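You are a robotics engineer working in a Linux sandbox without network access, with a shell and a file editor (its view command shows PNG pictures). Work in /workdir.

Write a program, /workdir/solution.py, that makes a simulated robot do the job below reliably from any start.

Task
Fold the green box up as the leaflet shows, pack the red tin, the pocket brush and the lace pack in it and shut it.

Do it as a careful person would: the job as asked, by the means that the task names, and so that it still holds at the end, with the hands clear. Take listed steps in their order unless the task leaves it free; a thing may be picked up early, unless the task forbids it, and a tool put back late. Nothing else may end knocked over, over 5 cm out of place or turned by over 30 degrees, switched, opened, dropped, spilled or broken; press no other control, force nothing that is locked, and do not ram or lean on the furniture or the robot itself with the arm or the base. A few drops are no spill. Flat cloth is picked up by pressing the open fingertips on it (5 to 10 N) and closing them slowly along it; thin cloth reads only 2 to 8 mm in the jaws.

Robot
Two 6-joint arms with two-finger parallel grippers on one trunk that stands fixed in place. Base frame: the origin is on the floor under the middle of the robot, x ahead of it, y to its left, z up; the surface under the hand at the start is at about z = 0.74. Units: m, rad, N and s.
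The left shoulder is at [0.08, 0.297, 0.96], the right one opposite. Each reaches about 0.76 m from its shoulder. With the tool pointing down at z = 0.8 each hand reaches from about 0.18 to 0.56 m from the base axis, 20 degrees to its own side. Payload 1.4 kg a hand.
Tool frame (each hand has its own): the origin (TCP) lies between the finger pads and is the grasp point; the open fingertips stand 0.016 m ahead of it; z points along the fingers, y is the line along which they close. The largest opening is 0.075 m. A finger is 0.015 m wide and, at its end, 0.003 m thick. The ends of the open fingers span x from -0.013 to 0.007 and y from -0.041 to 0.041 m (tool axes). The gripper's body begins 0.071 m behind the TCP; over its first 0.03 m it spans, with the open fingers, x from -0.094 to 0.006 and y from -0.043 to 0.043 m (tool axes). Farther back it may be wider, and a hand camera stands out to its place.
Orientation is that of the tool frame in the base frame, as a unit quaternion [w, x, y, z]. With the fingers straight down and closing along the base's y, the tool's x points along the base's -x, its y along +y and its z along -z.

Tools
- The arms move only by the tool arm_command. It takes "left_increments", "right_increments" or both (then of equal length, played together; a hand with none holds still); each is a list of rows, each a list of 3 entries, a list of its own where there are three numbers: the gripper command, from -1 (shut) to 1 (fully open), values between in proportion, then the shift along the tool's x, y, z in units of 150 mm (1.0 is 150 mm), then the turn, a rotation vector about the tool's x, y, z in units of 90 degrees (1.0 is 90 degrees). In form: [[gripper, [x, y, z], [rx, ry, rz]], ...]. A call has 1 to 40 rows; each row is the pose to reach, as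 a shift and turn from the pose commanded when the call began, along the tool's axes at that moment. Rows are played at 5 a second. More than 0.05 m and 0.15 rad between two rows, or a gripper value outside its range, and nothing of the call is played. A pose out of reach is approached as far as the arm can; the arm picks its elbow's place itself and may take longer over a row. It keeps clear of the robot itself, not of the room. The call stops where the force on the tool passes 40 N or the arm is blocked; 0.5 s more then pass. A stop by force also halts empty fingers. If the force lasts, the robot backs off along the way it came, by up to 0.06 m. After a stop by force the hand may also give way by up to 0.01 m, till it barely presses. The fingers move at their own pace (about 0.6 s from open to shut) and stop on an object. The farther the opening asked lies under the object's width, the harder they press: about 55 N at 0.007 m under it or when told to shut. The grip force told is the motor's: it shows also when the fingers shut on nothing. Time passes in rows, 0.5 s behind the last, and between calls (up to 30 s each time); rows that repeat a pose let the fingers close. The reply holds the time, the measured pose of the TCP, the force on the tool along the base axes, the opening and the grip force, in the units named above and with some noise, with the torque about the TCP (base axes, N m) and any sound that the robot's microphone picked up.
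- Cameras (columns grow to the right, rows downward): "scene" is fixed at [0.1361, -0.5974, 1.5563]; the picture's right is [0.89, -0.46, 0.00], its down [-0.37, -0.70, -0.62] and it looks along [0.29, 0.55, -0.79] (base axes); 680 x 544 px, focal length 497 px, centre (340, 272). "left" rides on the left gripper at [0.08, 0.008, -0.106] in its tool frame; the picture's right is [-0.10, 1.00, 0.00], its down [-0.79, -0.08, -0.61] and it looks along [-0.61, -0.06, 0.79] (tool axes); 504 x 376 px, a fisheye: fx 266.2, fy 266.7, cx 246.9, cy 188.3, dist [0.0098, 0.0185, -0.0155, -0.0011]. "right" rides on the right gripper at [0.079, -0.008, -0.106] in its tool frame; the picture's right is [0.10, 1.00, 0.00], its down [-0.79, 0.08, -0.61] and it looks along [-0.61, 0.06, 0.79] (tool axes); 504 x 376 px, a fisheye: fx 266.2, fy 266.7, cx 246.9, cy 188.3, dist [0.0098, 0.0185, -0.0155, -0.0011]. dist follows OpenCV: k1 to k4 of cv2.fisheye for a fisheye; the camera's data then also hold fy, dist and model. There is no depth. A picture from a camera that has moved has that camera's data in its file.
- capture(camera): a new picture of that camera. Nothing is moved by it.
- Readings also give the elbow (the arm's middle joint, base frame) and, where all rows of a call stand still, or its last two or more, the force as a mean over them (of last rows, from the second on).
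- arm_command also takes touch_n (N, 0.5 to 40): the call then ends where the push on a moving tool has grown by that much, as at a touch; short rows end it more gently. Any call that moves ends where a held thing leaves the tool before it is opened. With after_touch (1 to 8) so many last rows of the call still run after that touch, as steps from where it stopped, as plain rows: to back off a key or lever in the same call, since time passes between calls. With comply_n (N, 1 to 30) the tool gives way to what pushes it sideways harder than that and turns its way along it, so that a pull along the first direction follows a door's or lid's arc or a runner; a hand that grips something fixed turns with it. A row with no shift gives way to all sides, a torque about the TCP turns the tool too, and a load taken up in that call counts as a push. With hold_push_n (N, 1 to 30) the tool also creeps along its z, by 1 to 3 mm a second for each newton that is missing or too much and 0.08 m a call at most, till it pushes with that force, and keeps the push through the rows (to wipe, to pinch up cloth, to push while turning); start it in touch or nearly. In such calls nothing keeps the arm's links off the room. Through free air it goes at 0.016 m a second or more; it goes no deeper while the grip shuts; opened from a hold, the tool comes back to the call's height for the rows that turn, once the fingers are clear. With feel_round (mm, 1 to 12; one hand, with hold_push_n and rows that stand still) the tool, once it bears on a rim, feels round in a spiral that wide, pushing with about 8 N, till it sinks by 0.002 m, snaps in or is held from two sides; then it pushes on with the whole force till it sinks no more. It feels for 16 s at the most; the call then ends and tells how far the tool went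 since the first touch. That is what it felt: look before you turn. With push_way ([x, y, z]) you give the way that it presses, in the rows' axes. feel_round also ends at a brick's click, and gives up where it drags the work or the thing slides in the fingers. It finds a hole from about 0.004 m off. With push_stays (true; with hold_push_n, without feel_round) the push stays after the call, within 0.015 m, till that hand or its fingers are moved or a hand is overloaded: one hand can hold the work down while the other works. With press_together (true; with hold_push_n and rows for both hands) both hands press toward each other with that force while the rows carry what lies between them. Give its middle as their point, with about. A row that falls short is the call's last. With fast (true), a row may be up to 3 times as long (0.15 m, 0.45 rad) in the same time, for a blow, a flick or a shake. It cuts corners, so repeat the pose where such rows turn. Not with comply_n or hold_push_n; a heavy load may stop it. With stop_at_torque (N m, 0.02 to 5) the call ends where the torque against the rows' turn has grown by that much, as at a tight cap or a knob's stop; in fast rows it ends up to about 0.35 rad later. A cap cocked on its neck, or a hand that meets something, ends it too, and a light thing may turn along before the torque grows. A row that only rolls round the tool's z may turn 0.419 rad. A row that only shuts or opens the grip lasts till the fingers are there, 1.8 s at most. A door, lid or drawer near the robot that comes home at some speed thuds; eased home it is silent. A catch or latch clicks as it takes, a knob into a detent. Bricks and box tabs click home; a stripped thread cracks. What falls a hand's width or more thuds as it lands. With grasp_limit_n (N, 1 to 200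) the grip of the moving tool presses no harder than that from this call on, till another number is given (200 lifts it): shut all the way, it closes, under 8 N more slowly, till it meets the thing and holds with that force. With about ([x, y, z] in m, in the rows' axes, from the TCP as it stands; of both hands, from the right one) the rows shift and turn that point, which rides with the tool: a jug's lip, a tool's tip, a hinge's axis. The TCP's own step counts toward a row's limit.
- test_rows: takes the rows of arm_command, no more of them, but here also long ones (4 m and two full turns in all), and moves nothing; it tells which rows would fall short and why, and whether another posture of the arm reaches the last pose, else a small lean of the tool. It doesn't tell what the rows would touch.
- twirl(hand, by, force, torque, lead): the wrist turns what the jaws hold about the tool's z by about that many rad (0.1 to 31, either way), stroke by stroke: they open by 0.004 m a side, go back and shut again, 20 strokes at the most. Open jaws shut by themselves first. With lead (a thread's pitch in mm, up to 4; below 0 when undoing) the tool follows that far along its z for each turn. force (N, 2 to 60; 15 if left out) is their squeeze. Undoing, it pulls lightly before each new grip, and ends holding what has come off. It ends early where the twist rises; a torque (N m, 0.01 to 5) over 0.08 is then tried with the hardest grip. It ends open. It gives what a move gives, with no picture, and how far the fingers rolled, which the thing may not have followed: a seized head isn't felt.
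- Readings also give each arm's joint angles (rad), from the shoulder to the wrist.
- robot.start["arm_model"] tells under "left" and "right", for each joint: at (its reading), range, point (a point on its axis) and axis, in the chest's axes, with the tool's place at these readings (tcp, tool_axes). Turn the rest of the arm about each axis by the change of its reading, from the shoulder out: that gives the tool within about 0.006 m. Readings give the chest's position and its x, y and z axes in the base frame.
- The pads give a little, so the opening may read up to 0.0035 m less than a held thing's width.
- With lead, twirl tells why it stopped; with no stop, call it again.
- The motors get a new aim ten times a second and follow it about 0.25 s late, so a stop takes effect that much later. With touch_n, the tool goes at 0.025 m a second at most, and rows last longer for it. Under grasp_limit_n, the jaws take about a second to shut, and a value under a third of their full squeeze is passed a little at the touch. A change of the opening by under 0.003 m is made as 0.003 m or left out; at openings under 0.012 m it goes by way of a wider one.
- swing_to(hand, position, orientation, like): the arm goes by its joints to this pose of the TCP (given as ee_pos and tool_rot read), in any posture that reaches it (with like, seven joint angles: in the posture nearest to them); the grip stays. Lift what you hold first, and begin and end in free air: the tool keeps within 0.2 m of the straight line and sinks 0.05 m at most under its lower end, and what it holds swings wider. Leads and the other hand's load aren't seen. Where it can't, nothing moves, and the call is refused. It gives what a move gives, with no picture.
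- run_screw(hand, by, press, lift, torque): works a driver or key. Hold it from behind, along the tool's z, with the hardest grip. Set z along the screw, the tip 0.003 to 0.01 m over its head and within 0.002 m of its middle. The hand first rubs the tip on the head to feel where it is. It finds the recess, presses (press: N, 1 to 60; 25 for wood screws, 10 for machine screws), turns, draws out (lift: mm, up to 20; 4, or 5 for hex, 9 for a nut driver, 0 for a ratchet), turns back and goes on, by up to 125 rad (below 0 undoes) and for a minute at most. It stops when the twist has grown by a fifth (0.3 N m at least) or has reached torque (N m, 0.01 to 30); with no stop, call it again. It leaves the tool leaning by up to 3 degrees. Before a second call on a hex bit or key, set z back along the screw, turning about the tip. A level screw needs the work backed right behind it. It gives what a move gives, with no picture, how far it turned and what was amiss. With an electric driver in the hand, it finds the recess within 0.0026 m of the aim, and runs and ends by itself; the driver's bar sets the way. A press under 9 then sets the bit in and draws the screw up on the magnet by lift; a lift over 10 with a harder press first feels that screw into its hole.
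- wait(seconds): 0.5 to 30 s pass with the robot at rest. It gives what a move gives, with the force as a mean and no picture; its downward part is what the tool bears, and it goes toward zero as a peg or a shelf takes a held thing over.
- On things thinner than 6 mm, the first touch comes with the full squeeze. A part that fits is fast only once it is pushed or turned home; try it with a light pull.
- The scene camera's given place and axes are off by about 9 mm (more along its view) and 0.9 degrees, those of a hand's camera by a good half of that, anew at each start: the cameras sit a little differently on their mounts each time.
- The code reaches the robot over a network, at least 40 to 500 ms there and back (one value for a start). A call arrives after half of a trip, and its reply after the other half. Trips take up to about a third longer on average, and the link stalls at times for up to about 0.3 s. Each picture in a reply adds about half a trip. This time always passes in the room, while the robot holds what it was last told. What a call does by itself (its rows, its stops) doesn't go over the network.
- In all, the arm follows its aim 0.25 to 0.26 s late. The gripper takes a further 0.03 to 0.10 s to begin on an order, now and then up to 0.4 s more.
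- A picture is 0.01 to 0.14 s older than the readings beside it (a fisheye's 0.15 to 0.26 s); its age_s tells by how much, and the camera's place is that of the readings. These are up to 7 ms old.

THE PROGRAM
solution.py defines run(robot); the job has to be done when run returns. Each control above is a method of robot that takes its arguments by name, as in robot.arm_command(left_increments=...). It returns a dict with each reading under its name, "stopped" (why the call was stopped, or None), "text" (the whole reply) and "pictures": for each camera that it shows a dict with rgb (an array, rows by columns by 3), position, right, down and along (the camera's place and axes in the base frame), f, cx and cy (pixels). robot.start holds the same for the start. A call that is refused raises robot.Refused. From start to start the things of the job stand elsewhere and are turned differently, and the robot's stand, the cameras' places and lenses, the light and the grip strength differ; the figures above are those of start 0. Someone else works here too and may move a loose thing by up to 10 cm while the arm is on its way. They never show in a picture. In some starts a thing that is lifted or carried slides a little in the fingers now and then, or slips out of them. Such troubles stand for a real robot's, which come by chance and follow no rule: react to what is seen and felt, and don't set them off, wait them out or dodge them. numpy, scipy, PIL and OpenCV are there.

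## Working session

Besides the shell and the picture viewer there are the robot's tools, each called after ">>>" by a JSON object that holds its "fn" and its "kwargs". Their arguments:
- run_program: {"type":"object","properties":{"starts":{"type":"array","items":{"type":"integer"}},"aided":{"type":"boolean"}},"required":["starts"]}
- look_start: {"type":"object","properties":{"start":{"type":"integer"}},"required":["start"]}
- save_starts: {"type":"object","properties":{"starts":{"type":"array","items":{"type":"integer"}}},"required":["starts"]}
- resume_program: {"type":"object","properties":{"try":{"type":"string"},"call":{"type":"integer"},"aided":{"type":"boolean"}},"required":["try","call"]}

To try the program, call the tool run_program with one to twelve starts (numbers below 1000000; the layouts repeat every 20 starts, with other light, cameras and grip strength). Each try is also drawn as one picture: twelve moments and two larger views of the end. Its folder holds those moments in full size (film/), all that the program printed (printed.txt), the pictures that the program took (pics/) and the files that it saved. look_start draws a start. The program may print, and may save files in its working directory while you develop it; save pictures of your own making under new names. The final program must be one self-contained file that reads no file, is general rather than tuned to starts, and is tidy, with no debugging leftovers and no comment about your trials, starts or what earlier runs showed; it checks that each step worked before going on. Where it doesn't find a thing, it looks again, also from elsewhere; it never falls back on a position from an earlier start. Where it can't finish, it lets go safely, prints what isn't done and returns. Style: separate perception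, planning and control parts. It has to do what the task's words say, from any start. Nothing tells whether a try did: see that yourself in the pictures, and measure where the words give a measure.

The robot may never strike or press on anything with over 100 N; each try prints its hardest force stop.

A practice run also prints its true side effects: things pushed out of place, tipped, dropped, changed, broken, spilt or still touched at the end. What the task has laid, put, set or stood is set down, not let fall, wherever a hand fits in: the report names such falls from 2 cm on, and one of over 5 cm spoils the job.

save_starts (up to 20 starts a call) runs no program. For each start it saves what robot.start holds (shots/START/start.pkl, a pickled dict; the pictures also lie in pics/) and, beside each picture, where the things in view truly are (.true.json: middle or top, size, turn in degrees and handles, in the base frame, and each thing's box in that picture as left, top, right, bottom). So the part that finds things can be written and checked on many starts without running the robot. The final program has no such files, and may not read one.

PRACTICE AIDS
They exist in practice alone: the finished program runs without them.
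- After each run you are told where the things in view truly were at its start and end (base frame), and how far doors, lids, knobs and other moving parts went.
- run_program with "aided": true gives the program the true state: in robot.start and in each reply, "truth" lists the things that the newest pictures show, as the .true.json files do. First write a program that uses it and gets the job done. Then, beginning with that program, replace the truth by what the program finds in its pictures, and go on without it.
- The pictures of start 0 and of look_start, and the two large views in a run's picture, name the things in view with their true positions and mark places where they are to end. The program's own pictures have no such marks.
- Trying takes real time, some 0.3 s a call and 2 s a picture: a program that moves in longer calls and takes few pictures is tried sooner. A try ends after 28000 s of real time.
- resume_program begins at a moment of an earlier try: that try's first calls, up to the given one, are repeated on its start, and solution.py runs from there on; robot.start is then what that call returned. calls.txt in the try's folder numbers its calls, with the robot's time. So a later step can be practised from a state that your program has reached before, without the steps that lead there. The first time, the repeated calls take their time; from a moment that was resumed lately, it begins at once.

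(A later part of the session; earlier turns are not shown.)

```bash
cd /workdir; cat src/g_actions.py src/h_control.py
```

```text
# =============================================================================
# Planning: the options for each step
# =============================================================================

SIDES = [("side", 1), ("side", -1)]
WINGS = [("wing", 1), ("wing", -1)]
FRONT_EARS = [("front ear", 1), ("front ear", -1)]
BACK_EARS = [("back ear", 1), ("back ear", -1)]
FRONT = ["front", "rim", "inner"] + FRONT_EARS
LID = ["back", "lid", "flap"] + WINGS
SPINS = (0, 90, 180, 270)
EASY_REACH = 0.535


def both(*values):
    return [sign * value for value in values for sign in ((1, -1) if value else (1,))]


def handles(box):
    """The walls by which the box can be slid about."""
    return [name for name in SIDES if box.angles[name] > 55]


def stances(box, name, spins, tilts, alongs, per_degree=1 / 150):
    creases = {along: box.crease(name, along) for along in alongs}
    return [(abs(tilt) * per_degree + abs(along) / 400, Stance(creases[along], spin, tilt))
            for spin, tilt, along in itertools.product(spins, tilts, alongs)]


def presses(box, spots, leans, tilts, spins, force, drag=0.0, hold=0.0):
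    """Options for pressing on a spot of the box, the hand leaning over to its front; earlier values are preferred."""
    def make(spot, lean, tilt, spin):
        R = box.pose.R @ turn((1, 0, 0), lean) @ turn((0, 1, 0), tilt) @ axes_zy(-UP, (1, 0, 0)) @ turn(UP, spin)
        return pin(R, box.at(*spot), force, box.way(0, 1, 0) * drag, hold)

    return [Option(k / 40 + j / 20 + abs(tilt) / 200, make, spot, lean, tilt, spin)
            for (k, spot), (j, lean), tilt, spin in itertools.product(enumerate(spots), enumerate(leans), tilts, spins)]


def pry_action(box, name):
    return Action("pry", [Option(penalty + (50 - lean) / 33, pry, stance, PANELS[name].length, box.angles[name], lean)
                          for penalty, stance in stances(box, name, (0, 180), both(0, 7, 15), both(0, 20), 1 / 18)
                          for lean in (50, 42, 35)], family(name), {name: 21})


def swing_action(box, name, tops):
    return Action("swing", [Option(penalty + (tops[0] - top) / 120, raise_and_swing, stance, PANELS[name].length,
                                   box.angles[name], top, outcome={name: KEEP * top + 2})
                            for penalty, stance in stances(box, name, (0, 180), both(0, 20, 35), both(0, 25))
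                            for top in tops], family(name))


def press_action(box, name):
    return Action("press", [Option(penalty, press_over, stance, PANELS[name].length, box.angles[name], 150)
                            for penalty, stance in stances(box, name, (90, -90), both(0, 20), both(0, 20))],
                  family(name), dict.fromkeys(family(name), -18) | {name: 90})


def fold_over_action(box, name):
    length, angle = PANELS[name].length, box.angles[name]
    return Action("fold", [Option(penalty + (38 - lean) / 50, fold_over, stance, length, angle, 158, lean)
                           for penalty, stance in stances(box, name, (0, 180), both(0, 15), both(0, 20))
                           for lean in (38, 32)], family(name), {name: 93})


def crease_action(box, name):
    """The next stage in creasing a panel that lies on the table. The card keeps only part of each fold."""
    angle = box.angles[name]
    if angle < 14:
        return pry_action(box, name)
    if name in SIDES:
        tops = (140,) if handles(box) else (140, 130, 120, 112)
        return swing_action(box, name, tops) if angle < 77 else press_action(box, name)
    if name in WINGS:
        return swing_action(box, name, (128, 120)) if angle < 60 else fold_over_action(box, name)
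    return swing_action(box, name, (125,))


def ear_action(box, name):
    angle, up = box.angles[name], np.sign(box.crease(name).R[2, 1])
    on_rim = box.angles["front"] >= HOOKED
    spots = [(x, -78, 62) for x in both(0, 50)] if on_rim else [(0, -180, 3), (60, -185, 3), (-60, -185, 3)]
    pins = Pins(presses(box, spots, (25, 45), both(0, 25), SPINS, 7)
                + presses(box, [(0, 180, 3), (0, 250, 3)], (-25, -45), both(0, 25), SPINS, 7), FRONT + ["lid"])
    grips = [(tilt, Stance(box.crease(name, up * 8), spin, tilt - up * 90)) for spin in (0, 180) for tilt in both(0, 10, 20)]
    return Action("ear", [Option(abs(tilt) / 150 + (152 - top) / 30, roll_ear, stance, angle, top, pins=pins,
                                 outcome={name: KEEP * top + 2})
                          for tilt, stance in grips if ear_radius(stance) < 46 for top in (152, 146, 138)],
                  [name, PANELS[name].parent])


def square_action(box, name):
    return Action("square", [Option(penalty, square, stance, box.angles[name])
                             for penalty, stance in stances(box, name, (0, 180), both(0, 20, 35), both(0, 25))],
                  [name], {name: 90})


def front_pins(box, during=slice(None)):
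    return Pins(presses(box, [(0, 30, 3), (0, 18, 3)], (-25, -18, -32), both(0, 20), (90, 270), 11), ["base"], during=during)


def curl(box):
    return box.angles["rim"] + box.angles["inner"]


def roll_action(box, failures=0):
    """Where the rim has not given at all, each new try pushes higher up on the inner wall."""
    pins, inset = front_pins(box, slice(1, -3)), 44 - 5 * (failures % 3) * (curl(box) < 30)
    return Action("roll", [Option(penalty, roll_over, stance, box.angles["front"], curl(box), inset, pins=pins)
                           for penalty, stance in stances(box, "front", (0, 180), both(0, 12, 25, 35), (0,))],
                  FRONT, dict.fromkeys(FRONT, 90))


def flatten_action(box):
    pins = front_pins(box)
    return Action("flatten", [Option(abs(tilt) / 150 - 0.13, flatten_rim, box.crease("front"), tilt, box.angles["front"], pins=pins)
                              for tilt in both(20, 28)], FRONT, {"rim": 52})


def seat_action(box, force):
    spots = [(x, -76, 65) for x in both(0, 30)]
    return Action("seat", presses(box, spots, (-10, -20, 0), both(0, 20, 35), SPINS, force), FRONT)


def base_pins(box, folds):
    return Pins(presses(box, [(0, y, 3) for y in (5, -10, 20)], (25, 32, 18), both(0, 15), SPINS, 12),
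                ["base"], folds)


def lift_action(box):
    pins = base_pins(box, {"back": 55})
    return Action("lift", [Option((50 - top) / 40 + abs(tilt) / 150 + abs(along) / 400, lift_lid, box, along, spin, tilt, top,
                                  pins=pins)
                           for top, spin, tilt, along in itertools.product((50, 42), (0, 180), both(0, 15, 30), both(0, 25))],
                  LID, {"back": 18})


def raise_action(box):
    back, lid = box.angles["back"], box.angles["lid"]
    pins = {top: base_pins(box, {"back": top, "lid": lid + 12}) for top in (89, 82, 75)}
    return Action("raise", [Option(penalty + (89 - top) / 40, raise_back, stance, back, lid, top, pins=pins[top])
                            for penalty, stance in stances(box, "back", (0, 180), both(0, 15, 30), (0,))
                            for top in pins], LID, {"back": 42})


def shut_action(box, slips=0):
    if box.angles["back"] + box.angles["lid"] > 162:
        spots = [(x, -50, 65) for x in both(0, 25)]
        return Action("press shut", presses(box, spots, both(0, 15), both(0, 20), SPINS, 15, hold=5.0), LID,
                      dict.fromkeys(LID, 90))
    rim = min(2 * slips - 71, -67)
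    pins = {side: Pins(presses(box, [(side * x, rim, 63) for x in (35, 48)], (70, 64, 76), both(0, 20), (90, 270), 16, 3),
                       FRONT, {"back": 90, "lid": 55}, slice(2, 5)) for side in (1, -1)}
    return Action("shut", [Option(abs(tilt) / 150 + abs(along) / 200, shut, Stance(box.crease("back", along), spin, tilt),
                                  *(box.angles[name] for name in LID[:3]), pins=pins[np.sign(along)])
                           for spin, tilt, along in itertools.product((0, 180), both(0, 10, 20, 28), both(25, 40))],
                  LID + FRONT, dict.fromkeys(LID + BACK_EARS, 90))


def drag_action(box, goal):
    shift = goal @ box.pose.inverse()
    walls = [(name, box.angles[name]) for name in handles(box)]
    outward = 24 if box.angles["front"] >= HOOKED else 12
    return Action("drag", [Option(penalty + abs(90 + lean - angle) / 150, carry, stance, angle, lean, shift)
                           for name, angle in walls for lean in both(0, 18) if -outward < 90 + lean - angle < 36
                           for penalty, stance in stances(box, name, (0, 180), both(0, 20, 35), both(0, 25))], SIDES)


def item_yaws(name):
    return range(0, 360, 30 if name == "red tin" else 180)


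def other_goods(slabs, name):
    return [slabs[each] for each in GOODS if each != name and each in slabs]


def pick_action(slabs, name):
    """Where other goods lie close by, the jaws open less, and may nudge them."""
    def make(yaw, tilt, lean):
        R = spun[yaw].pose.R @ turn((1, 0, 0), lean) @ turn((0, 1, 0), tilt) @ DOWN
        return pick(spun[yaw], R, max(rooms[yaw] / 2 - 2, 5))

    def room(item):
        flanks = item.pose(np.array([(x * MM, y, 0) for x in both(8) for y in both(item.half[1])]))
        return np.clip(min([np.inf] + [slab.distance(flanks).min() / MM for slab in other_goods(slabs, name)]), 0, 30)

    spun = {yaw: Slab(slabs[name].pose @ Pose(R=turn(UP, yaw)), 2 * slabs[name].half) for yaw in item_yaws(name)}
    rooms = {yaw: room(item) for yaw, item in spun.items()}
    return Action("pick", [Option(abs(tilt) / 150 + abs(lean) / 50 + (30 - rooms[yaw]) / 80, make, yaw, tilt, lean)
                           for yaw, tilt, lean in itertools.product(spun, both(0, 12, 24, 34), both(0, 8))],
                  [*GOODS, "board"])


def rake_action(slabs, name, least=0.0):
    """Draws an item into easy reach, or by `least` if it is there already, as far as the other goods leave room."""
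    item, hand = slabs[name], nearer_hand(slabs[name].pose.p)
    inward = (ARM_BASE[hand] - item.pose.p) * [1, 1, 0]
    way = item.pose.R[:, 1] * np.sign(item.pose.R[:, 1] @ inward)
    way = way if way @ unit(inward) > 0.6 and name != "red tin" else unit(inward)
    room = [slab.distance(item.pose.p + way * item.half[1]) - 6 * MM for slab in other_goods(slabs, name)]
    distance = min([max(np.linalg.norm(inward) - EASY_REACH, least), *room])
    return Action("rake", [Option(tilt / 150 + abs(spin) / 900, rake, item, way, distance, tilt, spin)
                           for tilt, spin in itertools.product((10, 20, 28, 36, 44, 52), both(0, 90)) if distance > 18 * MM],
                  [name, "board"], hands=[hand])


def put_action(box, name, hand, grip):
    """`grip` is the item's pose in the tool's frame. The flat goods lie on the robot's side of the box, the tin beyond."""
    near, size = -np.sign(box.pose.R[0, 0]), GOODS[name]
    x, y = {"red tin": (-44, 8), "pocket brush": (30, 35), "lace pack": (28, -21)}[name]

    def make(yaw, dx, dy, lean):
        tipped = turn((1, 0, 0), lean)
        lift = CARD + size[2] / 2 + size[1] / 2 * abs(tipped[2, 1])
        pose = box.pose @ Pose(((x + dx) * near * MM, (y + dy) * MM, lift), turn(UP, yaw) @ tipped)
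        return put(pose @ grip.inverse(), size[1])

    shifts = [(0, 0), (0, -16), (0, 16)] if name == "red tin" else [(0, 0), (-4, 3)]
    return Action("put", [Option(math.hypot(*shift) / 200 + abs(lean) / 60, make, yaw, *shift, lean)
                          for yaw, shift, lean in itertools.product(item_yaws(name), shifts, both(0, 8, 15))],
                  ["base", name], hands=[hand])


def plan_transfer(planner, name, least):
    """The worth of the best pair of a pick and a put for an item, the plan for that pick, and the grip that it gives."""
    item, best = planner.slabs[name], (least, None, None)
    action = pick_action(planner.slabs, name)
    for option, hand in itertools.product(sorted(action.options, key=lambda option: option.penalty), HANDS):
        taking = planner.plan(Action("pick", [option], action.touched, hands=[hand]), max(best[0] + option.penalty, 0.15))
        if taking:
            grip = taking.strokes[1].ways[0].pose.inverse() @ item.pose
            setting = planner.plan(put_action(planner.box, name, hand, grip), max(best[0], 0.05))
            if setting and setting.worth > best[0]:
                best = (min(taking.worth, setting.worth), taking, grip)
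    return best


# =============================================================================
# Control
# =============================================================================

class Arms:
    """Both arms, moved by true tool poses in the base frame."""

    def __init__(self, robot):
        self.robot, self.reply = robot, robot.start
        self.calibration = {hand: Calibration(hand) for hand in HANDS}
        self.commanded = {hand: self.read(hand) for hand in HANDS}
        self.way = {hand: Way(self.pose(hand), self.gap(hand)) for hand in HANDS}
        self.effort = {hand: np.zeros(3) for hand in HANDS}
        self.adrift, self.carrying, self.clicks = set(), dict.fromkeys(HANDS, False), 0

    def read(self, hand):
        return Pose.from_quaternion(self.reply[hand + "_ee_pos"], self.reply[hand + "_tool_rot"])

    def pose(self, hand):
        return self.calibration[hand].true(self.read(hand))

    def gap(self, hand):
        return self.reply[hand + "_finger_gap"]

    def lag(self, hand):
        """From where a hand's fingertips are to where they should be."""
        tip = np.array(TIP) * MM
        return self.way[hand].pose(tip) - self.pose(hand)(tip)

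    def holding(self, hand):
        return self.gap(hand) > 10 * MM

    def recalibrate(self, calibration):
        self.calibration = calibration
        for hand in HANDS:
            self.way[hand] = Way(calibration[hand].true(self.commanded[hand]), self.way[hand].opening)

    def command(self, hand, way, rounds=3):
        """The motor pose that holds a waypoint: the soft joints are wound up to give its wrench."""
        read = self.calibration[hand].read(way.pose, rounds)
        if not way.wrench.any():
            return read
        posture = Posture(hand, read)
        return posture.turned(read, posture.torques(way.wrench, read.p) / JOINT_STIFFNESS)

    def rows(self, hand, path):
        start = self.commanded[hand]
        return [[-1.0 if self.carrying[hand] else min(1.0, max(-1.0, 2 * way.opening / MAX_GAP - 1)),
                 (start.R.T @ (pose.p - start.p) / 0.15).tolist(),
                 (rotation_vector(start.R.T @ pose.R) / (math.pi / 2)).tolist()] for pose, way in path]

    def interpolate(self, hand, ways, speed):
        path = [(self.commanded[hand], self.way[hand])]
        for way in ways:
            begin = path[-1][1]
            changes = np.array([way.pose.minus(begin.pose), self.command(hand, way).minus(path[-1][0])])
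            count = max(1, math.ceil(np.linalg.norm(changes[:, :3], axis=1).max() / (speed * MM) - 1e-6),
                        math.ceil(np.linalg.norm(changes[:, 3:], axis=1).max() / min(0.135, speed / 100)))
            for share in np.arange(1, count + 1) / count:
                between = Way(begin.pose.towards(way.pose, share), begin.opening + (way.opening - begin.opening) * share,
                              begin.wrench + (way.wrench - begin.wrench) * share)
                path.append((self.command(hand, between), between))
        return path[1:]

    def move(self, ways, speed=42, **options):
        """Moves the hands through their waypoints together. Returns why it stopped, if it did."""
        paths = {hand: self.interpolate(hand, own, speed) for hand, own in ways.items()}
        count = max(map(len, paths.values()))
        paths = {hand: path + path[-1:] * (count - len(path)) for hand, path in paths.items()}
        for first in range(0, count, 40):
            part = {hand: path[first:first + 40] for hand, path in paths.items()}
            self.reply = self.robot.arm_command(
                **{hand + "_increments": self.rows(hand, path) for hand, path in part.items()}, **options)
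            stopped, text, idle = self.reply["stopped"], self.reply["text"], dict(self.way)
            self.clicks += "".join(re.findall(r"heard:.*", text)).count("click")
            short = re.search(r"hand out of reach.*?row (\d+).*", text)
            for hand, path in part.items():
                self.commanded[hand], self.way[hand] = path[int(short[1]) - 1 if short else -1]
            if stopped or short:
                self.adrift.update(HANDS)
            for hand in HANDS if stopped else ():
                self.commanded[hand], self.way[hand] = self.read(hand), Way(self.pose(hand), self.way[hand].opening)
            slipped = re.search(r"stopped in row (\d+).*left the tool", text)
            if slipped and not short:
                left = {hand: [way for _, way in path[first + int(slipped[1]) - 1:]] for hand, path in paths.items()}
                return self.move({hand: [way] for hand, way in idle.items() if way.wrench.any()} | left, speed, **options)
            if stopped or short:
                return stopped or short[0]
        return None

    def follow(self, hand, ways, speed, limit, settle=0.0, or_past=False, **options):
        """Moves a hand from waypoint to waypoint, adding the force (up to `limit`) that keeps its tips on the path.

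        It dwells on the last waypoint until the tips are within `settle` mm of it, `or_past` it.
        """
        for count, way in enumerate(ways + ways[-1:] * (6 if settle else 0)):
            stopped = self.move({hand: [way.pushing(self.effort[hand])]}, speed, **options)
            if stopped:
                return stopped
            error = self.lag(hand)
            spent, past = np.linalg.norm(self.effort[hand]) > 0.99 * limit, or_past and error @ self.effort[hand] < 0
            if count >= len(ways) - 1 and (np.linalg.norm(error) < settle * MM or spent or past):
                break
            effort = self.effort[hand] + 0.8 * Posture(hand, self.read(hand)).stiffness(way.pose(np.array(TIP) * MM)) @ error
            self.effort[hand] = effort * min(1.0, limit / np.linalg.norm(effort))
        return None

    def click_home(self, hand, ways, speed, **options):
        """Moves a hand from waypoint to waypoint until both tabs have clicked."""
        for way in ways:
            stopped = None if self.clicks >= 2 else self.move({hand: [way, way]}, speed, **options)
            if stopped:
                return stopped
        return None

    def let_go(self, hand):
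        """Eases a hand off whatever it holds or presses."""
        here, self.carrying[hand] = Way(self.pose(hand), min(self.gap(hand) + 0.02, MAX_GAP)), False
        self.move({hand: [here, here, here.backed(30), here.backed(40).raised(30)]}, 12, grasp_limit_n=200)

    def travel(self, hand, ways):
        """Moves a hand through free air, and makes sure of its commanded pose if that was in doubt."""
        stopped = self.move({hand: ways})
        pose = self.commanded[hand]
        if not stopped and (hand in self.adrift or np.linalg.norm(self.read(hand).p - pose.p) > 6 * MM):
            try:
                self.reply = self.robot.swing_to(hand=hand, position=pose.p.tolist(), orientation=pose.quaternion(),
                                                 like=list(self.reply[hand + "_joint angles"]))
                self.adrift.discard(hand)
            except self.robot.Refused:
                pass
        return stopped

    def wait(self, seconds):
        self.reply = self.robot.wait(seconds=seconds)

    def play(self, hand, strokes):
        """Plays strokes until one is stopped. Returns why, if one was."""
        for stroke in strokes:
            self.carrying[hand] = stroke.carrying
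            if stroke.firm:
                stopped = self.follow(hand, stroke.ways, stroke.speed, stroke.firm, **stroke.options)
            elif stroke.until_click:
                stopped = self.click_home(hand, stroke.ways, stroke.speed, **stroke.options)
            else:
                stopped, self.effort[hand] = self.move({hand: stroke.ways}, stroke.speed, **stroke.options), np.zeros(3)
            if stopped or np.linalg.norm(self.lag(hand)) > stroke.within * MM:
                if stroke.retreat:
                    self.move({hand: stroke.retreat}, 12)
                return stopped or "off its path"
            if stroke.hold:
                self.wait(stroke.hold)
        return None


class Cameras:
    """Takes pictures, with what is known of each camera's place and colour cast."""

    def __init__(self, arms):
        self.arms, self.tints, self.scene = arms, {}, None

    def view(self, name, picture):
        view, arms = View(picture, name, self.tints.get(name)), self.arms
        if name in HANDS:
            view.read = arms.read(name)
        self.place(view)
        view.block_slab(ROBOT_PLATE)
        for hand in HANDS:
            view.block(*arm_balls(hand, arms.pose(hand), arms.gap(hand)), own=hand == name)
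        return view

    def learn_tints(self, views):
        """Settles each camera's colour cast as the median over some views."""
        self.tints = {name: np.median([view.tint for view in views if view.name == name], axis=0)
                      for name in {view.name for view in views}}
        for view in views:
            view.balance(self.tints[view.name])

    def place(self, view):
        if view.name in HANDS:
            arm = self.arms.calibration[view.name]
            view.pose = arm.true(view.read) @ arm.mount(view.read.inverse() @ view.given)
        if self.scene:
            view.pose, view.doubt = (view.pose, (MM, 0.004)) if view.name in HANDS else (self.scene, (MM, 0.001))

    def look(self, name):
        if name in HANDS:
            self.arms.wait(0.5)
        return self.view(name, self.arms.robot.capture(camera=name)["pictures"][name])
```

```bash
cd /workdir; grep -n "class Fit" -A95 src/d_vision.py; cat dev/d1.py; cat dev/r9.py; cat dev/x1.py
```

```text
208:class Fit:
209-    """Adjusts a box (and, a little, the cameras) until its outline lies on the edges in the views."""
210-
211-    def __init__(self, views, box, slide, hinges=None, reaches=(16, 10, 6, 4, 3), tip=1e-4):
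212-        hinges = hinges or {}
213-        self.views, self.free = [copy.copy(view) for view in views], list(hinges)
214-        spread = np.r_[slide, slide, tip / 10, tip, tip, slide * 8, np.radians(list(hinges.values())),
215-                       np.repeat([view.doubt for view in views], 3)]
216-        own = 6 + len(hinges)
217-        x = np.zeros(len(spread))
218-
219-        def apply():
220-            self.box = Box(box.pose.nudged(x[:6]), box.angles | {
221-                name: box.angles[name] + math.degrees(change) for name, change in zip(hinges, x[6:own])})
222-            for k, view in enumerate(self.views):
223-                view.pose = views[k].pose.nudged(x[own + 6 * k:own + 6 * k + 6])
224-
225-        apply()
226-        for reach in reaches:
227-            self.outlines = [Outline(view, self.box, reach) for view in self.views]
228-            noise = max(reach / 5, 0.5)
229-            for _ in range(3):
230-                self.information, gradient, self.errors = np.diag(spread ** -2.0), x / spread ** 2, []
231-                for k, outline in enumerate(self.outlines):
232-                    error, by_box, by_camera = outline.linearise(self.box, self.free)
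233-                    slopes = np.zeros((len(error), len(x)))
234-                    slopes[:, :own], slopes[:, own + 6 * k:own + 6 * k + 6] = by_box, by_camera
235-                    weighted = slopes.T / (2 * noise * (1 + (error / noise) ** 2)) ** 2
236-                    self.information += weighted @ slopes
237-                    gradient += weighted @ error
238-                    self.errors.append(error)
239-                x = x - np.linalg.solve(self.information, gradient)
240-                apply()
241-        self.covariance = np.linalg.inv(self.information)
242-        self.doubt = dict(zip(hinges, np.degrees(np.sqrt(np.diag(self.covariance)[6:own]))))
243-        self.matched = sum(np.sum(abs(error) < 1.5) for error in self.errors)
244-        self.expected = sum(outline.expected for outline in self.outlines)
245-        self.sound = self.matched > max(0.58 * self.expected, 80)
246-
247-
248-def search_box(views, box):
249-    """The box at the coarse pose, within a hand's breadth of its own, at which it covers the green in the pictures."""
250-    frames, pose = box.frames(), box.pose
251-    within, without = (np.vstack([frame(EDGES[name][0][::3] + EDGES[name][1][::3] * out) for name, frame in frames.items()])
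252-                       for out in (-7 * MM, 9 * MM))
253-    shifts = grid((-0.14, 0.141), (-0.14, 0.141), 0.01, 0).reshape(-1, 1, 3)
254-    best = (-np.inf, pose)
255-    for yaw in range(-42, 43, 6):
256-        turned, scores = Pose.hinge(pose.p, UP * math.radians(yaw)), 0
257-        for view in views:
258-            free = without[np.isinf(cast(frames, view.pose.p, without - view.pose.p)[0])]
259-            for points, weight in ((within, 1), (free, -1.5)):
260-                scores += weight * votes([view], turned(points) + shifts, lambda view: (view.green > 0.1) - 0.5).sum(1)
261-        best = max(best, (scores.max(), (turned @ pose).shifted(shifts[scores.argmax(), 0])), key=lambda found: found[0])
262-    return Box(best[1], box.angles)
263-
264-
265-class Shading:
266-    """Counts the pixels of a view that speak against a state of the box. Card is green, and dark where it stands."""
267-
268-    def __init__(self, view, box):
269-        height, width = view.green.shape
270-        pixels = grid((0, width), (0, height), 4 if view.name in HANDS else 3, 0)[..., :2].reshape(-1, 2).astype(float)
271-        pixels = pixels[view.shows(pixels)]
272-        rays = view.rays(pixels)
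273-        aside = box.pose.inverse()(view.pose.p + rays * ((TABLE_Z + 0.03 - view.pose.p[2]) / np.minimum(rays[:, 2:], -1e-3)))
274-        near = (np.all(abs(aside[:, :2] - [0, 0.07]) < [0.19, 0.31], 1)
275-                | (np.linalg.norm(np.cross(box.at(0, 80, 70) - view.pose.p, rays), axis=1) < 0.19))
276-        self.origin, self.rays = view.pose.p, rays[near]
277-        green, bright = sample(view.green, pixels[near]) > 0.1, sample(view.bright, pixels[near])
278-        bright = bright / np.percentile(bright[green], 85) if green.any() else bright
279-        foreign = ~green * np.clip(bright, 0.1, 1)
280-        self.costs = green * 1.0, foreign + green * (bright > 0.75) * 0.7, foreign
281-
282-    def cast(self, frames):
283-        return cast(frames, self.origin, self.rays)
284-
285-    def cost(self, frames, rest=(np.inf, 0)):
286-        """`rest` is what was cast for the other panels."""
287-        depth, upness = self.cast(frames)
288-        upness = np.where(depth < rest[0], upness, rest[1])
289-        room, steep, level = self.costs
290-        share = np.clip((upness - 0.1) / 0.2, 0, 1)
291-        return np.where(np.isinf(np.minimum(depth, rest[0])), room, steep + share * (level - steep)).sum()
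292-
293-
294-def search_hinge(shadings, box, name):
295-    """The angle of a hinge that suits the pictures best, and by how much it beats the present one."""
296-    moved = family(name)
297-    rests = [shading.cast({key: frame for key, frame in box.frames().items() if key not in moved}) for shading in shadings]
298-    angles, costs = [box.angles[name], *range(-48 if "ear" in title(name) else 0, 101, 8)], []
299-    for angle in angles:
300-        frames = {key: frame for key, frame in box.folded({name: angle}).frames().items() if key in moved}
301-        costs.append(sum(shading.cost(frames, rest) for shading, rest in zip(shadings, rests)))
302-    return angles[np.argmin(costs)], costs[0] - min(costs)
303-
exec(open('/workdir/dev/all.py').read())
out=[]
for r in sys.argv[2:]:
  for f in sorted(glob.glob(r+'/app*.pkl')):
    d=load(f); v=d['views'][0]; B=d['box']; loose={n:1.5 for n in HINGES if abs(B.angles[n])>8}
    tipc=(v.read.inverse()@v.given).inverse()(np.array(TIP)*MM); tip=v.pose(tipc)
    F=Fit([v],B,.004,loose,(12,8,5,3)); a=((F.box.pose@B.pose.inverse())(tip)-tip)*1000
    G=Fit([v],B,.008,loose,(22,16,12,8,5,3)); b=((G.box.pose@B.pose.inverse())(tip)-tip)*1000
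    w=copy.copy(v); w.doubt=(.004,.015); H=Fit([w],B,.004,loose,(22,16,12,8,5,3))
    S=v.pose@H.views[0].pose.inverse()@H.box.pose@B.pose.inverse(); c=(S(tip)-tip)*1000
    out.append((f,d['tag'],v.name,a,b,c,np.degrees(rotation_vector(S.R)),[x.matched/max(x.expected,1) for x in (F,G,H)],H.expected))
pickle.dump(out,open(sys.argv[1],'wb'))
def run(robot):
    J=Aided(robot); J.restore(); n=('side',1); spystep(J,'swing',n,[n],(2,))
    J.perform(J.prepare(lambda b:crease_action(b,n))); J.cameras.look('scene'); print('END',J.tag,astr(tangles(J.robot)))
def run(robot): drive(Aided(robot))
```

```bash
cd /workdir; cat dev/harness.py; cat dev/lg.sh dev/st.sh dev/sl.sh; cat dev/sub.py
```

```text
import pickle, os, re, sys, time, glob
np.set_printoptions(precision=1,suppress=True,linewidth=200)
class Spy:
    """dev wrapper: prints unusual reply lines, collects truth"""
    def __init__(s,robot):
        s._r=robot; s.start=robot.start; s.Refused=robot.Refused; s.truth={}; s.n=0; s._note(robot.start)
    def _note(s,rep):
        for t in rep.get('truth') or []: s.truth[t['name']]=t
        s.fresh=[t['name'] for t in rep.get('truth') or []]
    def __getattr__(s,name):
        def f(**k):
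            rep=getattr(s._r,name)(**k); s._note(rep); s.n+=1
            if name!='capture':
                for l in rep['text'].split('\n'):
                    if not re.match(r'(stops so far|left_|right_|chest|time_s|(left|right) joints allow)',l): log('  !',s.n,name,l[:200])
            return rep
        return f
Arms.force=lambda self,hand:np.array(self.reply.get(hand+'_mean force',self.reply[hand+'_contact_force']))
def log(*a):
    with open('log.txt','a') as f: print(*a,file=f)
def ckname(r): return '/workdir/ck/%.1f_%s.pkl'%(r['time_s'],'_'.join('%.3f'%v for v in r['left_ee_pos']+r['right_ee_pos']))
def enc(o):
    if isinstance(o,Pose): return ('Pose',o.p,o.R)
    if isinstance(o,Box): return ('Box',enc(o.pose),o.angles)
    if isinstance(o,Slab): return ('Slab',enc(o.pose),o.half*2)
    if isinstance(o,dict): return {k:enc(v) for k,v in o.items()}
    if isinstance(o,list): return [enc(v) for v in o]
    return o
def dec(o):
    if isinstance(o,tuple) and isinstance(o[0],str) and o[0] in('Pose','Box','Slab'): return Pose(o[1],o[2]) if o[0]=='Pose' else {'Box':Box,'Slab':Slab}[o[0]](dec(o[1]),o[2])
    if isinstance(o,dict): return {k:dec(v) for k,v in o.items()}
    if isinstance(o,list): return [dec(v) for v in o]
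    return o
def overlay(view,box,name=None):
    im=np.ascontiguousarray(view.rgb[...,::-1]).copy(); im=cv2.resize(im,None,fx=1.5,fy=1.5)
    im[cv2.resize(view.blocked,None,fx=1.5,fy=1.5)>.5,0]|=64
    for n,f in box.frames().items():
        P=f(EDGES[n][0]); uv=view.project(P); d=np.linalg.norm(P-view.pose.p,axis=1); vis=cast(box.frames(),view.pose.p,(P-view.pose.p)/d[:,None])[0]>d-.005
        for u,v in zip(uv,vis):
            if v and abs(u).max()<2000: cv2.circle(im,(int((u[0]*1.5+.25)*16),int((u[1]*1.5+.25)*16)),16,(0,0,255),-1,shift=4)
    if name: cv2.imwrite(name,im)
    return im
NAMES={'front':'front wall','rim':'wall top','inner':'inner wall','back':'back wall','lid':'lid','flap':'lid flap'}
for _s,_n in((1,'right'),(-1,'left')): NAMES|={('side',_s):_n+' side',('front ear',_s):_n+' front ear',('back ear',_s):_n+' back ear',('wing',_s):_n+' lid wing'}
def tangles(robot):
    out={k:robot.truth['green box '+n]['now'] for k,n in NAMES.items() if 'green box '+n in robot.truth}
    for n,t in robot.truth.items():
        if 'flap' in n and 'now' in t: out['flap']=t['now']
    return out
def short(n): return n[:2] if isinstance(n,str) else ''.join(w[0] for w in n[0].split())+'+-'[n[1]<0]
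def astr(a,ref=None): return ' '.join('%s%.0f'%(short(k),v) for k,v in a.items() if abs(v-(ref[k] if ref else 0))>1.5)
def pstr(p): return '(%.0f,%.0f,%.0f)'%(p.p[0]*1000,p.p[1]*1000,p.yaw()%360)
def encview(v): return {a:enc(b) if a!='blocked' else np.packbits(b>.5) for a,b in v.__dict__.items() if a in('name','given','pose','focal','centre','lens','doubt','read','blocked','tint')}|{'png':cv2.imencode('.png',v.rgb)[1]}
def decview(d):
    v=View.__new__(View); v.__dict__.update(dec(d)); v.rgb=cv2.imdecode(d['png'],1); v.blocked=np.unpackbits(d['blocked']).reshape(v.rgb.shape[:2]).astype(np.float32); v.balance(v.tint)
    v.block_slab(ROBOT_PLATE)
    return v
def load(f):
    d=pickle.load(open(f,'rb')); vs=d.pop('views'); return dec(d)|{'views':[decview(v) for v in vs]}
STEPS='survey raise_sides turn_ears roll_front crease_lid raise_back pack shut'.split()
class Dev(Job):
    """logging, checkpoints and dumps"""
    def __init__(s,robot):
        robot.start.setdefault('pictures',{}).setdefault('scene',{'position':[0,0,2]})
        s.robot=Spy(robot); super().__init__(s.robot); s.step=0; s.off=np.zeros(6); s.count=0; s.tag=''; look=s.cameras.look
        def spy(n): s.seen=look(n); return s.seen
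        play=s.arms.play
        def pl(h,S):
            r=play(h,S)
            if r: log('  stopped',h,r[:40],s.arms.lag(h)*1000)
            return r
        s.arms.play=pl
        s.cameras.look=spy
    def save(s):
        A=s.arms; A.wait(.5)
        d=dict(cal={h:c.values for h,c in A.calibration.items()},cmd=enc(A.commanded),way={h:(enc(w.pose),w.opening,w.wrench) for h,w in A.way.items()},n=s.robot.n,truth=s.robot.truth,
               own=enc({k:v for k,v in s.__dict__.items() if k not in('robot','arms','cameras','planner','seen','perform')}),box=enc(s.box),slabs=enc(s.planner.slabs),tints=s.cameras.tints,scene=enc(s.cameras.scene),clicks=A.clicks)
        pickle.dump(d,open(ckname(A.reply),'wb')); return s.robot.n
    def restore(s,f=None):
        A=s.arms
        if f is None:
            if s.robot.start['time_s']<1: return
            f=ckname(s.robot.start)
            if not os.path.exists(f):
                key=lambda n:np.array([float(v) for v in n[12:-4].split('_')]); f=min(glob.glob('/workdir/ck/*'),key=lambda n:np.abs((key(n)-key(f))*[.001,1,1,1,1,1,1]).sum()); print('nearest ck',f)
        d=pickle.load(open(f,'rb')); s.robot.n=d['n']; s.robot.truth=d['truth']; A.clicks=d['clicks']
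        A.calibration={h:Calibration(h,v if len(v)==18 else np.r_[v[:10],0,0,v[10:]]) for h,v in d['cal'].items()}; A.commanded=dec(d['cmd']); A.way={h:Way(dec(w[0]),*w[1:]) for h,w in d['way'].items()}
        s.__dict__.update(dec(d['own'])); s.planner.set_box(dec(d['box'])); s.planner.slabs=dec(d['slabs']); s.cameras.tints=d['tints']; s.cameras.scene=dec(d['scene'])
    def dump(s,kind,views,**k):
        s.count+=1; pickle.dump(enc(dict(tag=s.tag,true=tangles(s.robot),truth=s.robot.truth,off=s.off,slabs=s.planner.slabs,board=s.board)|k)|dict(views=[encview(v) for v in views]),open('%s%03d.pkl'%(kind,s.count),'wb'))
    def true_pose(s):
        tb=s.robot.truth['green box']; return Pose.planar(*tb['centre'][:2],.74,tb['yaw'])
    def map_table(s,views):
        if not s.cameras.scene: return super().map_table(views)
        if 'green box' in s.robot.truth: s.off=s.box.pose.minus(s.true_pose())
        s.dump('sur',views,box=s.box); super().map_table(views); L=s.planner.slabs.get('leaflet')
        log('survey',len(views),'box',pstr(s.box.pose),'off',s.off*[1e3,1e3,1e3,57,57,57],'board',s.board and pstr(s.board),'leaflet',L and pstr(L.pose@Pose((-.045,0,-.1275))))
    def perform(s,plan):
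        a=plan.option.arguments; s.tag='%s %s r%.2f p%.2f#%d%s'%(plan.action.name,plan.hand[0],plan.rating,plan.option.penalty,plan.action.options.index(plan.option),' pin' if plan.pin else '')
        return super().perform(plan)
    def observe(s,hand,worked,*outcomes):
        old=s.box; t0=s.arms.reply['time_s']; LAST.clear()
        try: super().observe(hand,worked,*outcomes)
        finally:
            if LAST: s.dump('obs',LAST['views'],box=LAST['guesses'][0],prev=old,hinges=worked,fixed=s.locked,fit=LAST['fit'].box)
        d=(outcomes[0] if outcomes else old).pose.inverse()@s.box.pose; tb=s.robot.truth.get('green box',{}); tr=tangles(s.robot); F=LAST['fit']
        err=' '.join('%s%.0f'%(short(k),tr[k]) for k in tr if abs(s.box.angles[k]-tr[k])>(2.5 if k==worked[0] else 6))
        log('%d t%.0f o%d %s: %s%s | v%d %.2f at %s d %s %.1f%s'%(s.save(),s.arms.reply['time_s'],s.count,s.tag,astr(s.box.angles,old.angles),err and ' TRUE '+err,len(LAST['views']),F.matched/F.expected,pstr(s.box.pose),np.round(d.p[:2]*1000).astype(int),d.yaw(),' TILT %s'%tb['tilt'] if tb.get('tilt',0)>1 else '')); s.tag=''
    def drift(s,hand):
        r=super().drift(hand); s.dump('app',[s.seen],box=s.box); T=s.arms.pose(hand); s.tag+=' ~%s'%('MOVED' if r is None else '%.0f'%(1000*T.apart(r@T,.05))); return r
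    def find(s,name):
        try: super().find(name)
        finally: s.dump('goo',[s.seen],box=s.box)
        log(s.save(),'t%.0f o%d goods'%(s.arms.reply['time_s'],s.count),name,s.box.pose.inverse()(s.planner.slabs[name].pose.p)*1000,s.robot.truth.get(name,{}).get('tilt'))
    def item_drift(s,hand,name):
        p=s.planner.slabs[name].pose; r=super().item_drift(hand,name); s.dump('gap',[s.seen],box=s.box); log('  item drift',r and '%.0f'%(1000*p.apart(r@p,.04))); return r
    def transfer(s,name,taking,grip):
        log('  transfer',taking.action.name,taking.hand,'%.2f'%taking.worth,taking.option.arguments[-3:]); return super().transfer(name,taking,grip)
Aided=Dev
LAST={}; _track=track
def track(views,guesses,*a):
    F=_track(views,guesses,*a); LAST.update(views=views,guesses=guesses,fit=F); return F
def drive(J,last='shut'):
    J.restore()
    try:
        while J.step<=STEPS.index(last):
            getattr(J,STEPS[J.step])(); J.step+=1; log(J.save(),'DONE',STEPS[J.step-1],'t%.0f'%J.arms.reply['time_s'],astr(tangles(J.robot)))
    except Failure as e: log('FAILED',e); print('FAILED',STEPS[J.step],e)
    J.park(*HANDS); J.cameras.look('scene'); print('END',astr(tangles(J.robot)))
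def peek(J,tag,h,frame,names,cam='scene'):
    J.cameras.look(cam); A=J.arms; I=frame.inverse(); o=np.array(TIP)*MM; P=A.pose(h)(o); t=tangles(J.robot)
    print(f"{tag} tip={I(P)*1000} lag={I.R@(P-A.way[h].pose(o))*1000} F={I.R@A.force(h)} gap={A.gap(h)*1000:.1f} eff={I.R@A.effort[h]}",*['%s %.0f'%(short(n),t[n]) for n in names])
def spyroll(J,names=('roll',)):
    play=J.arms.play; move=J.arms.move; state={'on':None}
    perform=J.perform
    def pf(plan):
        state['on']=plan.hand if plan.action.name in names else None; state['n']=0; state['box']=J.box; state['t0']=J.true_pose()
        try: return perform(plan)
        finally: state['on']=None
    J.perform=pf
    def mv(ways,speed=42,**o):
        r=move(ways,speed,**o); h=state['on']
        if h and h in ways and speed<20:
            state['n']+=1
            J.cameras.look('scene'); A=J.arms; I=state['box'].crease('front').inverse(); t=tangles(J.robot)
            T=A.pose(h); W=A.way[h]; s=-np.sign((I.R@T.R[:,1])[0]); o_=np.array([-1,s*A.gap(h)*500,16])*MM
            d=state['t0'].inverse()@J.true_pose()
            log(state['n'],'tip',(I(T(o_))*1000)[[0,2]].round(),'lag',(I.R@(T(o_)-W.pose(o_))*1000)[[0,2]].round(),'g%.0f'%(A.gap(h)*1000),'e',(I.R@A.effort[h])[[0,2]].round(),'F%.0f'%np.linalg.norm(A.force(h)),*['%s%.0f'%(short(n),t[n]) for n in ['front','rim','inner']+SIDES],'box',(d.p[:2]*1000).round(),J.robot.truth['green box'].get('tilt',''))
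        return r
    J.arms.move=mv
def spystep(J,action,crease,names,strokes=None):
    """plays the chosen strokes of an action waypoint by waypoint"""
    move=J.arms.move; perform=J.perform; st={'on':None}
    def pf(plan):
        st.update(on=plan.hand if plan.action.name==action else None,n=0,box=J.box,t0=J.true_pose())
        try: return perform(plan)
        finally: st['on']=None
    J.perform=pf
    def mv(ways,speed=42,**o):
        h=st['on']
        if not(h and h in ways and speed<20) or st.get('busy'): return move(ways,speed,**o)
        st['n']+=1; st['busy']=1
        for part in ([[w] for w in ways[h]] if strokes is None or st['n'] in strokes else [ways[h]]):
            r=move({h:part},speed,**o)
            J.cameras.look('scene'); A=J.arms; I=st['box'].crease(crease).inverse(); t=tangles(J.robot)
            T=A.pose(h); W=A.way[h]; o_=np.array([0,0,16])*MM; d=st['t0'].inverse()@J.true_pose()
            log(st['n'],(I(T(o_))*1000)[[0,2]].round(),(I.R@(T(o_)-W.pose(o_))*1000)[[0,2]].round(),'g%.0f/%.0f'%(A.gap(h)*1000,W.opening*1000),'Fz%.0f'%A.force(h)[2],*['%s%.0f'%(short(n),t[n]) for n in names],(d.p[:2]*1000).round())
            if r: break
        st['busy']=0
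        return r
    J.arms.move=mv
#!/bin/sh
# compact log
for r in "$@"; do echo "== $r"; grep -v "left the tool" $r/log.txt | sed -E 's/ t[0-9]+ / /; s/ r1.00//; s/ p0.00//; s/ \| v3 0\.[789][0-9]/ |/; s/ at \([0-9,-]*\)//; s/ d \[ ?-?[0-5] +-?[0-5]\] -?[01]\.[0-9]//; s/ \|$//; s/ ~[012]\b//g; s/arm_command //' | cut -c1-140 | tr '\n' ';' ; echo; done
#!/bin/sh
# one line per run: action counts and oddities
for r in "$@"; do echo -n "${r#runs/}: "; grep -E "^[0-9]+ t[0-9]+ o[0-9]+ " $r/log.txt | awk '{c[$4]++} END{for(k in c) if(!(k=="swing"&&c[k]<=6||k=="ear"&&c[k]==4||k=="fold"&&c[k]==2||k=="goods"&&c[k]==6||k=="press"&&c[k]<=2||c[k]==1&&k!="flatten"&&k!="square")) printf "%s%d ",k,c[k]}'; grep -E "stopped|FAILED|MOVED|TILT|drift None|thud" $r/log.txt | grep -v "left the tool" | cut -c1-120 | tr '\n' ';'; echo; done
sed -E 's/ s\+(8[89]|9[0-2]) s-(8[89]|9[01])//; s/ 0$//; s/\.//g; s/ +/ /g; s/tip //; s/lag //; s/box //' $1/log.txt | tr '\n' ';'
def sub(f,*pairs):
    f=f if '/' in f else '/workdir/src/'+f
    s=open(f).read()
    for a,b in pairs:
        assert a in s,(f,a)
        s=s.replace(a,b)
    open(f,'w').write(s)
def swap(f,start,end,new):
    f=f if '/' in f else '/workdir/src/'+f
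    s=open(f).read(); i=s.index(start); j=s.index(end,i+1) if end else len(s)
    open(f,'w').write(s[:i]+new+s[j:])
```

```bash
cd /workdir; ls /tmp/*.pkl; cat dev/all.py; sh dev/lg.sh runs/088_start167
```

```text
/tmp/d1a.pkl
/tmp/d1b.pkl
/tmp/pri.pkl
/tmp/sys.pkl
import glob
for f in sorted(glob.glob('/workdir/src/*.py'))+['/workdir/dev/harness.py']: exec(compile(open(f).read(),f,'exec'))
def offline(ck=None,cls=None,start=9):
    class R: start=None; Refused=Exception
    R.start=pickle.load(open('/workdir/shots/%d/start.pkl'%start,'rb')); J=(cls or Aided)(R())
    if ck is not None: J.restore(max(glob.glob('/workdir/ck/%s*'%ck),key=os.path.getmtime))
    return J
== runs/088_start167
survey 13 box (397,-81,162) off [-20.4 -12.2   0.1   0.    0.   -1.5] board (556,236,39) leaflet (606,-168,348);49 DONE survey ;78 o3 pry r#0: s+21 | v5 0.97;98 o5 swing r p0.13#24 ~4: s+81 fe+-1 be+-1;114 o7 drag r r0.90 p0.06#0: ;135 o9 pry r#0 ~5: s-16;152 o11 swing r#0 ~3: s-82;177 o13 press r#9 ~4: ;191 o15 press r p0.05#10 ~MOVED: ;215 o17 press r p0.05#10: ;239 o19 press r p0.05#11: ;264 o21 press r p0.13#12 ~4: ;291 o23 press r p0.18#13 ~3: ;316 o25 press r p0.18#14: ;343 o27 press r p0.18#17 ~6: s-87 fe--8 be--9 | d [-8  3] -0.0;378 o29 press r#0 ~3: s+90 fe+-21 be+-16 | v5 0.91;379 DONE raise_sides s+89 fe+-15 be+-16 s-87 fe--8 be--9;402 o32 ear r#9 pin: be+90;426 o35 ear r r0.69#15 pin ~5: be-91;450 o38 ear r#0 pin ~3: fe+89;466 o40 drag r p0.01#0: ;490 o43 ear r r0.77#0 pin ~3: fe-89;491 DONE turn_ears s+89 fe+89 be+89 s-86 fe-89 be-89;512 o45 pry r r0.88 p0.45#2 ~3: in12;533 o47 pry r r0.87 p0.45#2: in14;549 o49 drag r r0.72 p0.15#78: in13;  ! 610 heard: click, click;627 o52 roll l r0.81#0 pin ~4 ~4: fr88 ri90 in90 s+91 fe+85 s-89 TRUE ri80 in99 | v5 0.85;648 o54 seat r#0: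 s+89 | v5 0.90;649 DONE roll_front fr90 ri89 in90 s+90 fe+90 be+89 s-89 fe-90 be-89;666 o56 drag r#0: ;687 o58 pry r#45: fl23;704 o60 swing r#15: fl74;725 o62 pry r r0.96 p0.05#6 ~4: w+23;744 o64 swing r#0 ~4: w+75;761 o66 fold r#0 ~3: w+94;782 o68 pry r#45 ~3: w-21;802 o70 swing r#0: w-76;819 o72 fold r#18 ~3: w-99 TRUE w-96;820 DONE crease_lid fr90 ri89 in90 fl72 s+90 fe+90 be+88 w+93 s-89 fe-90 be-88 w-96;845 o75 lift r p0.10#18 pin: ba18 li-2;876 o78 raise r p0.10#18 pin ~3: ba40;877 DONE raise_back fr90 ri89 in90 ba40 fl72 s+90 fe+90 be+89 w+93 s-89 fe-90 be-90 w-96;888 o79 goods red tin [ -85.8 -410.6   17. ] 0;  transfer pick left 0.84 (0, -24, 0);  item drift 4;906 o82 goods red tin [-46.6   6.9   9. ] 0;911 o83 goods pocket brush [-145.  -353.5   18.5] 0;  transfer pick left 0.76 (0, -12, -8);  item drift 0;929 o86 goods pocket brush [27.9 28.7 10.5] 0;934 o87 goods lace pack [-198.1 -295.9   16.5] 0;  transfer pick left 0.68 (0, -24, -8);  item drift 3;952 o90 goods lace pack [ 26.9 -23.4   8.5] 0;953 DONE pack fr90 ri89 in90 ba40 fl72 s+90 fe+90 be+89 w+93 s-89 fe-90 be-90 w-96;969 o92 drag r#0: ba38;  stopped right off its path [-0.6 -0.2 -2.3];1025 o95 shut r p0.31#49 pin ~5 ~3: ba49 li44 be-88 w-96;  stopped right off its path [ 1.  -0.9  0. ];1076 o98 shut r p0.31#49 pin ~5: w-93;1133 o101 shut r p0.39#51 pin ~4: ba86 li100 fl90 be+90 w+90 be-90 w-90 TRUE li92 | v5 0.78;1134 DONE shut fr90 ri93 in86 ba88 li92 fl88 s+90 fe+90 be+90 w+92 s-90 fe-90 be-90 w-92;
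```

```bash
cd /workdir; sh dev/sl.sh runs/095*; echo; grep -h " swing " runs/088_start*/log.txt | awk '{print $4,$5,$6,$7,$8,$9,$10,$11,$12}' | head -80
```

```text
1 [29 8] [-1 1] g66/67 Fz3 s+18 [0 0];2 [30 6] [-1 -0] g55/55 Fz2 s+18 [0 1];2 [31 8] [-1 0] g50/51 Fz3 s+18 [-2 1];2 [32 9] [-2 -1] g48/47 Fz3 s+18 [-3 1];2 [32 10] [-3 -1] g44/44 Fz1 s+20 [-4 2];2 [34 12] [-2 -1] g40/40 Fz2 s+17 [-4 1];2 [37 12] [ 0 -3] g36/36 Fz2 s+14 [-4 0];2 [38 13] [ 1 -5] g32/32 Fz1 s+14 [-5 0];2 [38 15] [ 1 -6] g28/28 Fz0 s+15 [-5 -1];2 [39 16] [ 3 -8] g24/25 Fz-0 s+14 [-7 -0];2 [41 17] [ 6 -12] g20/21 Fz-1 s+14 [-8 -1];2 [40 17] [ 9 -15] g17/17 Fz-0 s+14 [-8 -1];2 [37 20] [ 10 -17] g14/13 Fz0 s+14 [-11 -1];2 [29 25] [ 8 -17] g10/10 Fz-0 s+14 [-13 -1];2 [19 31] [ 7 -14] g7/6 Fz0 s+14 [-13 -1];2 [ 8 32] [ 6 -13] g2/3 Fz1 s+14 [-13 -1];3 [-29 17] [ -2 -18] g0/0 Fz-1 s+14 [-13 -1];4 [ 9 42] [-0 -3] g28/28 Fz-1 s+14 [-13 -1];5 [15 68] [ 0 -2] g28/28 Fz-1 s+14 [-13 -1];
swing r r1.00 p0.13#24 ~2: s+81 | v3 0.89
swing r r1.00 p0.00#0 ~1: s-82 fe--1 | v3
swing r r1.00 p0.00#15 ~1: fl75 | v3 0.79
swing r r1.00 p0.00#0 ~2: w+74 | v3 0.77
swing r r1.00 p0.00#0 ~2: w-75 | v3 0.71
swing r r1.00 p0.08#1 ~2: s+76 | v3 0.98
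swing r r1.00 p0.00#15 ~0: s-82 fe--1 | v3
swing l r0.97 p0.30#26 ~1: s+83 be--18 | v5
swing r r1.00 p0.00#15 ~1: fl74 | v3 0.97
swing r r1.00 p0.00#0 ~1: w+74 | v3 0.90
swing r r1.00 p0.00#0 ~0: w-75 | v3 0.90
swing r r1.00 p0.17#2 ~2: s+70 | v3 0.90
swing r r1.00 p0.00#0 ~2: s-82 be--1 | v3
swing l r1.00 p0.30#26 ~0: s+83 fe+-2 | v3
swing r r1.00 p0.00#15 ~2: fl74 | v3 0.95
swing r r1.00 p0.00#0 ~2: w+75 | v3 0.89
swing r r1.00 p0.00#0 ~1: w-75 | v3 0.90
swing r r1.00 p0.13#24 ~4: s+81 fe+-1 be+-1 |
swing r r1.00 p0.00#0 ~3: s-82 | v3 0.78
swing r r1.00 p0.00#15 ~2: fl74 | v3 0.97
swing r r1.00 p0.00#0 ~4: w+75 | v3 0.87
swing r r1.00 p0.00#0 ~1: w-76 | v3 0.91
swing l r1.00 p0.38#105 ~2: | v3 0.99 at
swing l r1.00 p0.40#98 ~2: s+16 | v3 0.98
swing l r1.00 p0.47#99 ~2: s+19 | v3 0.99
swing l r1.00 p0.53#107 ~2: | v3 0.98 at
swing r r1.00 p0.53#115 ~0: s+65 | v3 0.98
swing r r1.00 p0.00#0 ~1: s-83 | v3 0.95
swing l r1.00 p0.30#26 ~1: s+82 fe+5 | v4
swing r r1.00 p0.00#15 ~2: fl75 | v3 0.87
swing r r1.00 p0.00#0 ~1: w+75 | v3 0.86
swing r r1.00 p0.00#0 ~1: w-75 | v3 0.82
swing r r1.00 p0.00#60 ~0: s-82 fe--1 | v3
swing l r1.00 p0.30#26 ~1: s+82 fe+-3 be+-1 |
swing r r1.00 p0.00#15 ~0: fl74 | v3 0.85
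swing r r1.00 p0.00#0 ~0: w+75 | v3 0.79
swing r r1.00 p0.00#0 ~2: w-75 | v3 0.80
swing r r1.00 p0.23#3 ~2: s+61 | v3 0.97
swing r r0.74 p0.00#60 ~2: s-82 | v3 0.94
swing l r1.00 p0.30#26 ~1: s+82 fe+-2 | v3
swing r r1.00 p0.00#15 ~1: fl74 | v3 0.96
swing r r1.00 p0.07#1 ~1: w+69 | v3 0.90
swing r r0.86 p0.00#0 ~1: w-76 | v3 0.88
swing r r1.00 p0.30#7 ~1: | v4 0.99 at
swing r r0.99 p0.30#26 ~1: | v3 0.99 at
swing r r1.00 p0.37#27 ~2: s+62 | v3 1.00
swing r r0.83 p0.00#60 ~1: s-82 | v3 0.94
swing l r1.00 p0.30#26 ~0: s+82 | v5 0.90
swing r r1.00 p0.13#24 ~4: s+82 be+-1 | v3
swing r r1.00 p0.00#0 ~2: s-82 | v3 0.98
swing r r1.00 p0.00#15 ~2: fl74 | v3 0.94
swing r r1.00 p0.00#0 ~3: w+74 | v3 0.91
swing r r1.00 p0.00#0 ~1: w-76 | v3 0.87
swing l r1.00 p0.13#72 ~0: s+82 | v3 0.98
swing r r1.00 p0.00#0 ~2: s-82 be--0 | v3
swing r r1.00 p0.00#15 ~1: fl74 | v3 0.95
swing r r0.96 p0.00#30 ~1: w+68 | v3 0.93
swing r r1.00 p0.00#0 ~1: w-76 | v3 0.91
swing r r1.00 p0.08#1 ~2: s-76 | v3 0.90
swing r r1.00 p0.30#14 ~1: s+81 fe+-1 | v3
swing r r0.96 p0.00#15 ~1: s-81 | v3 0.99
```

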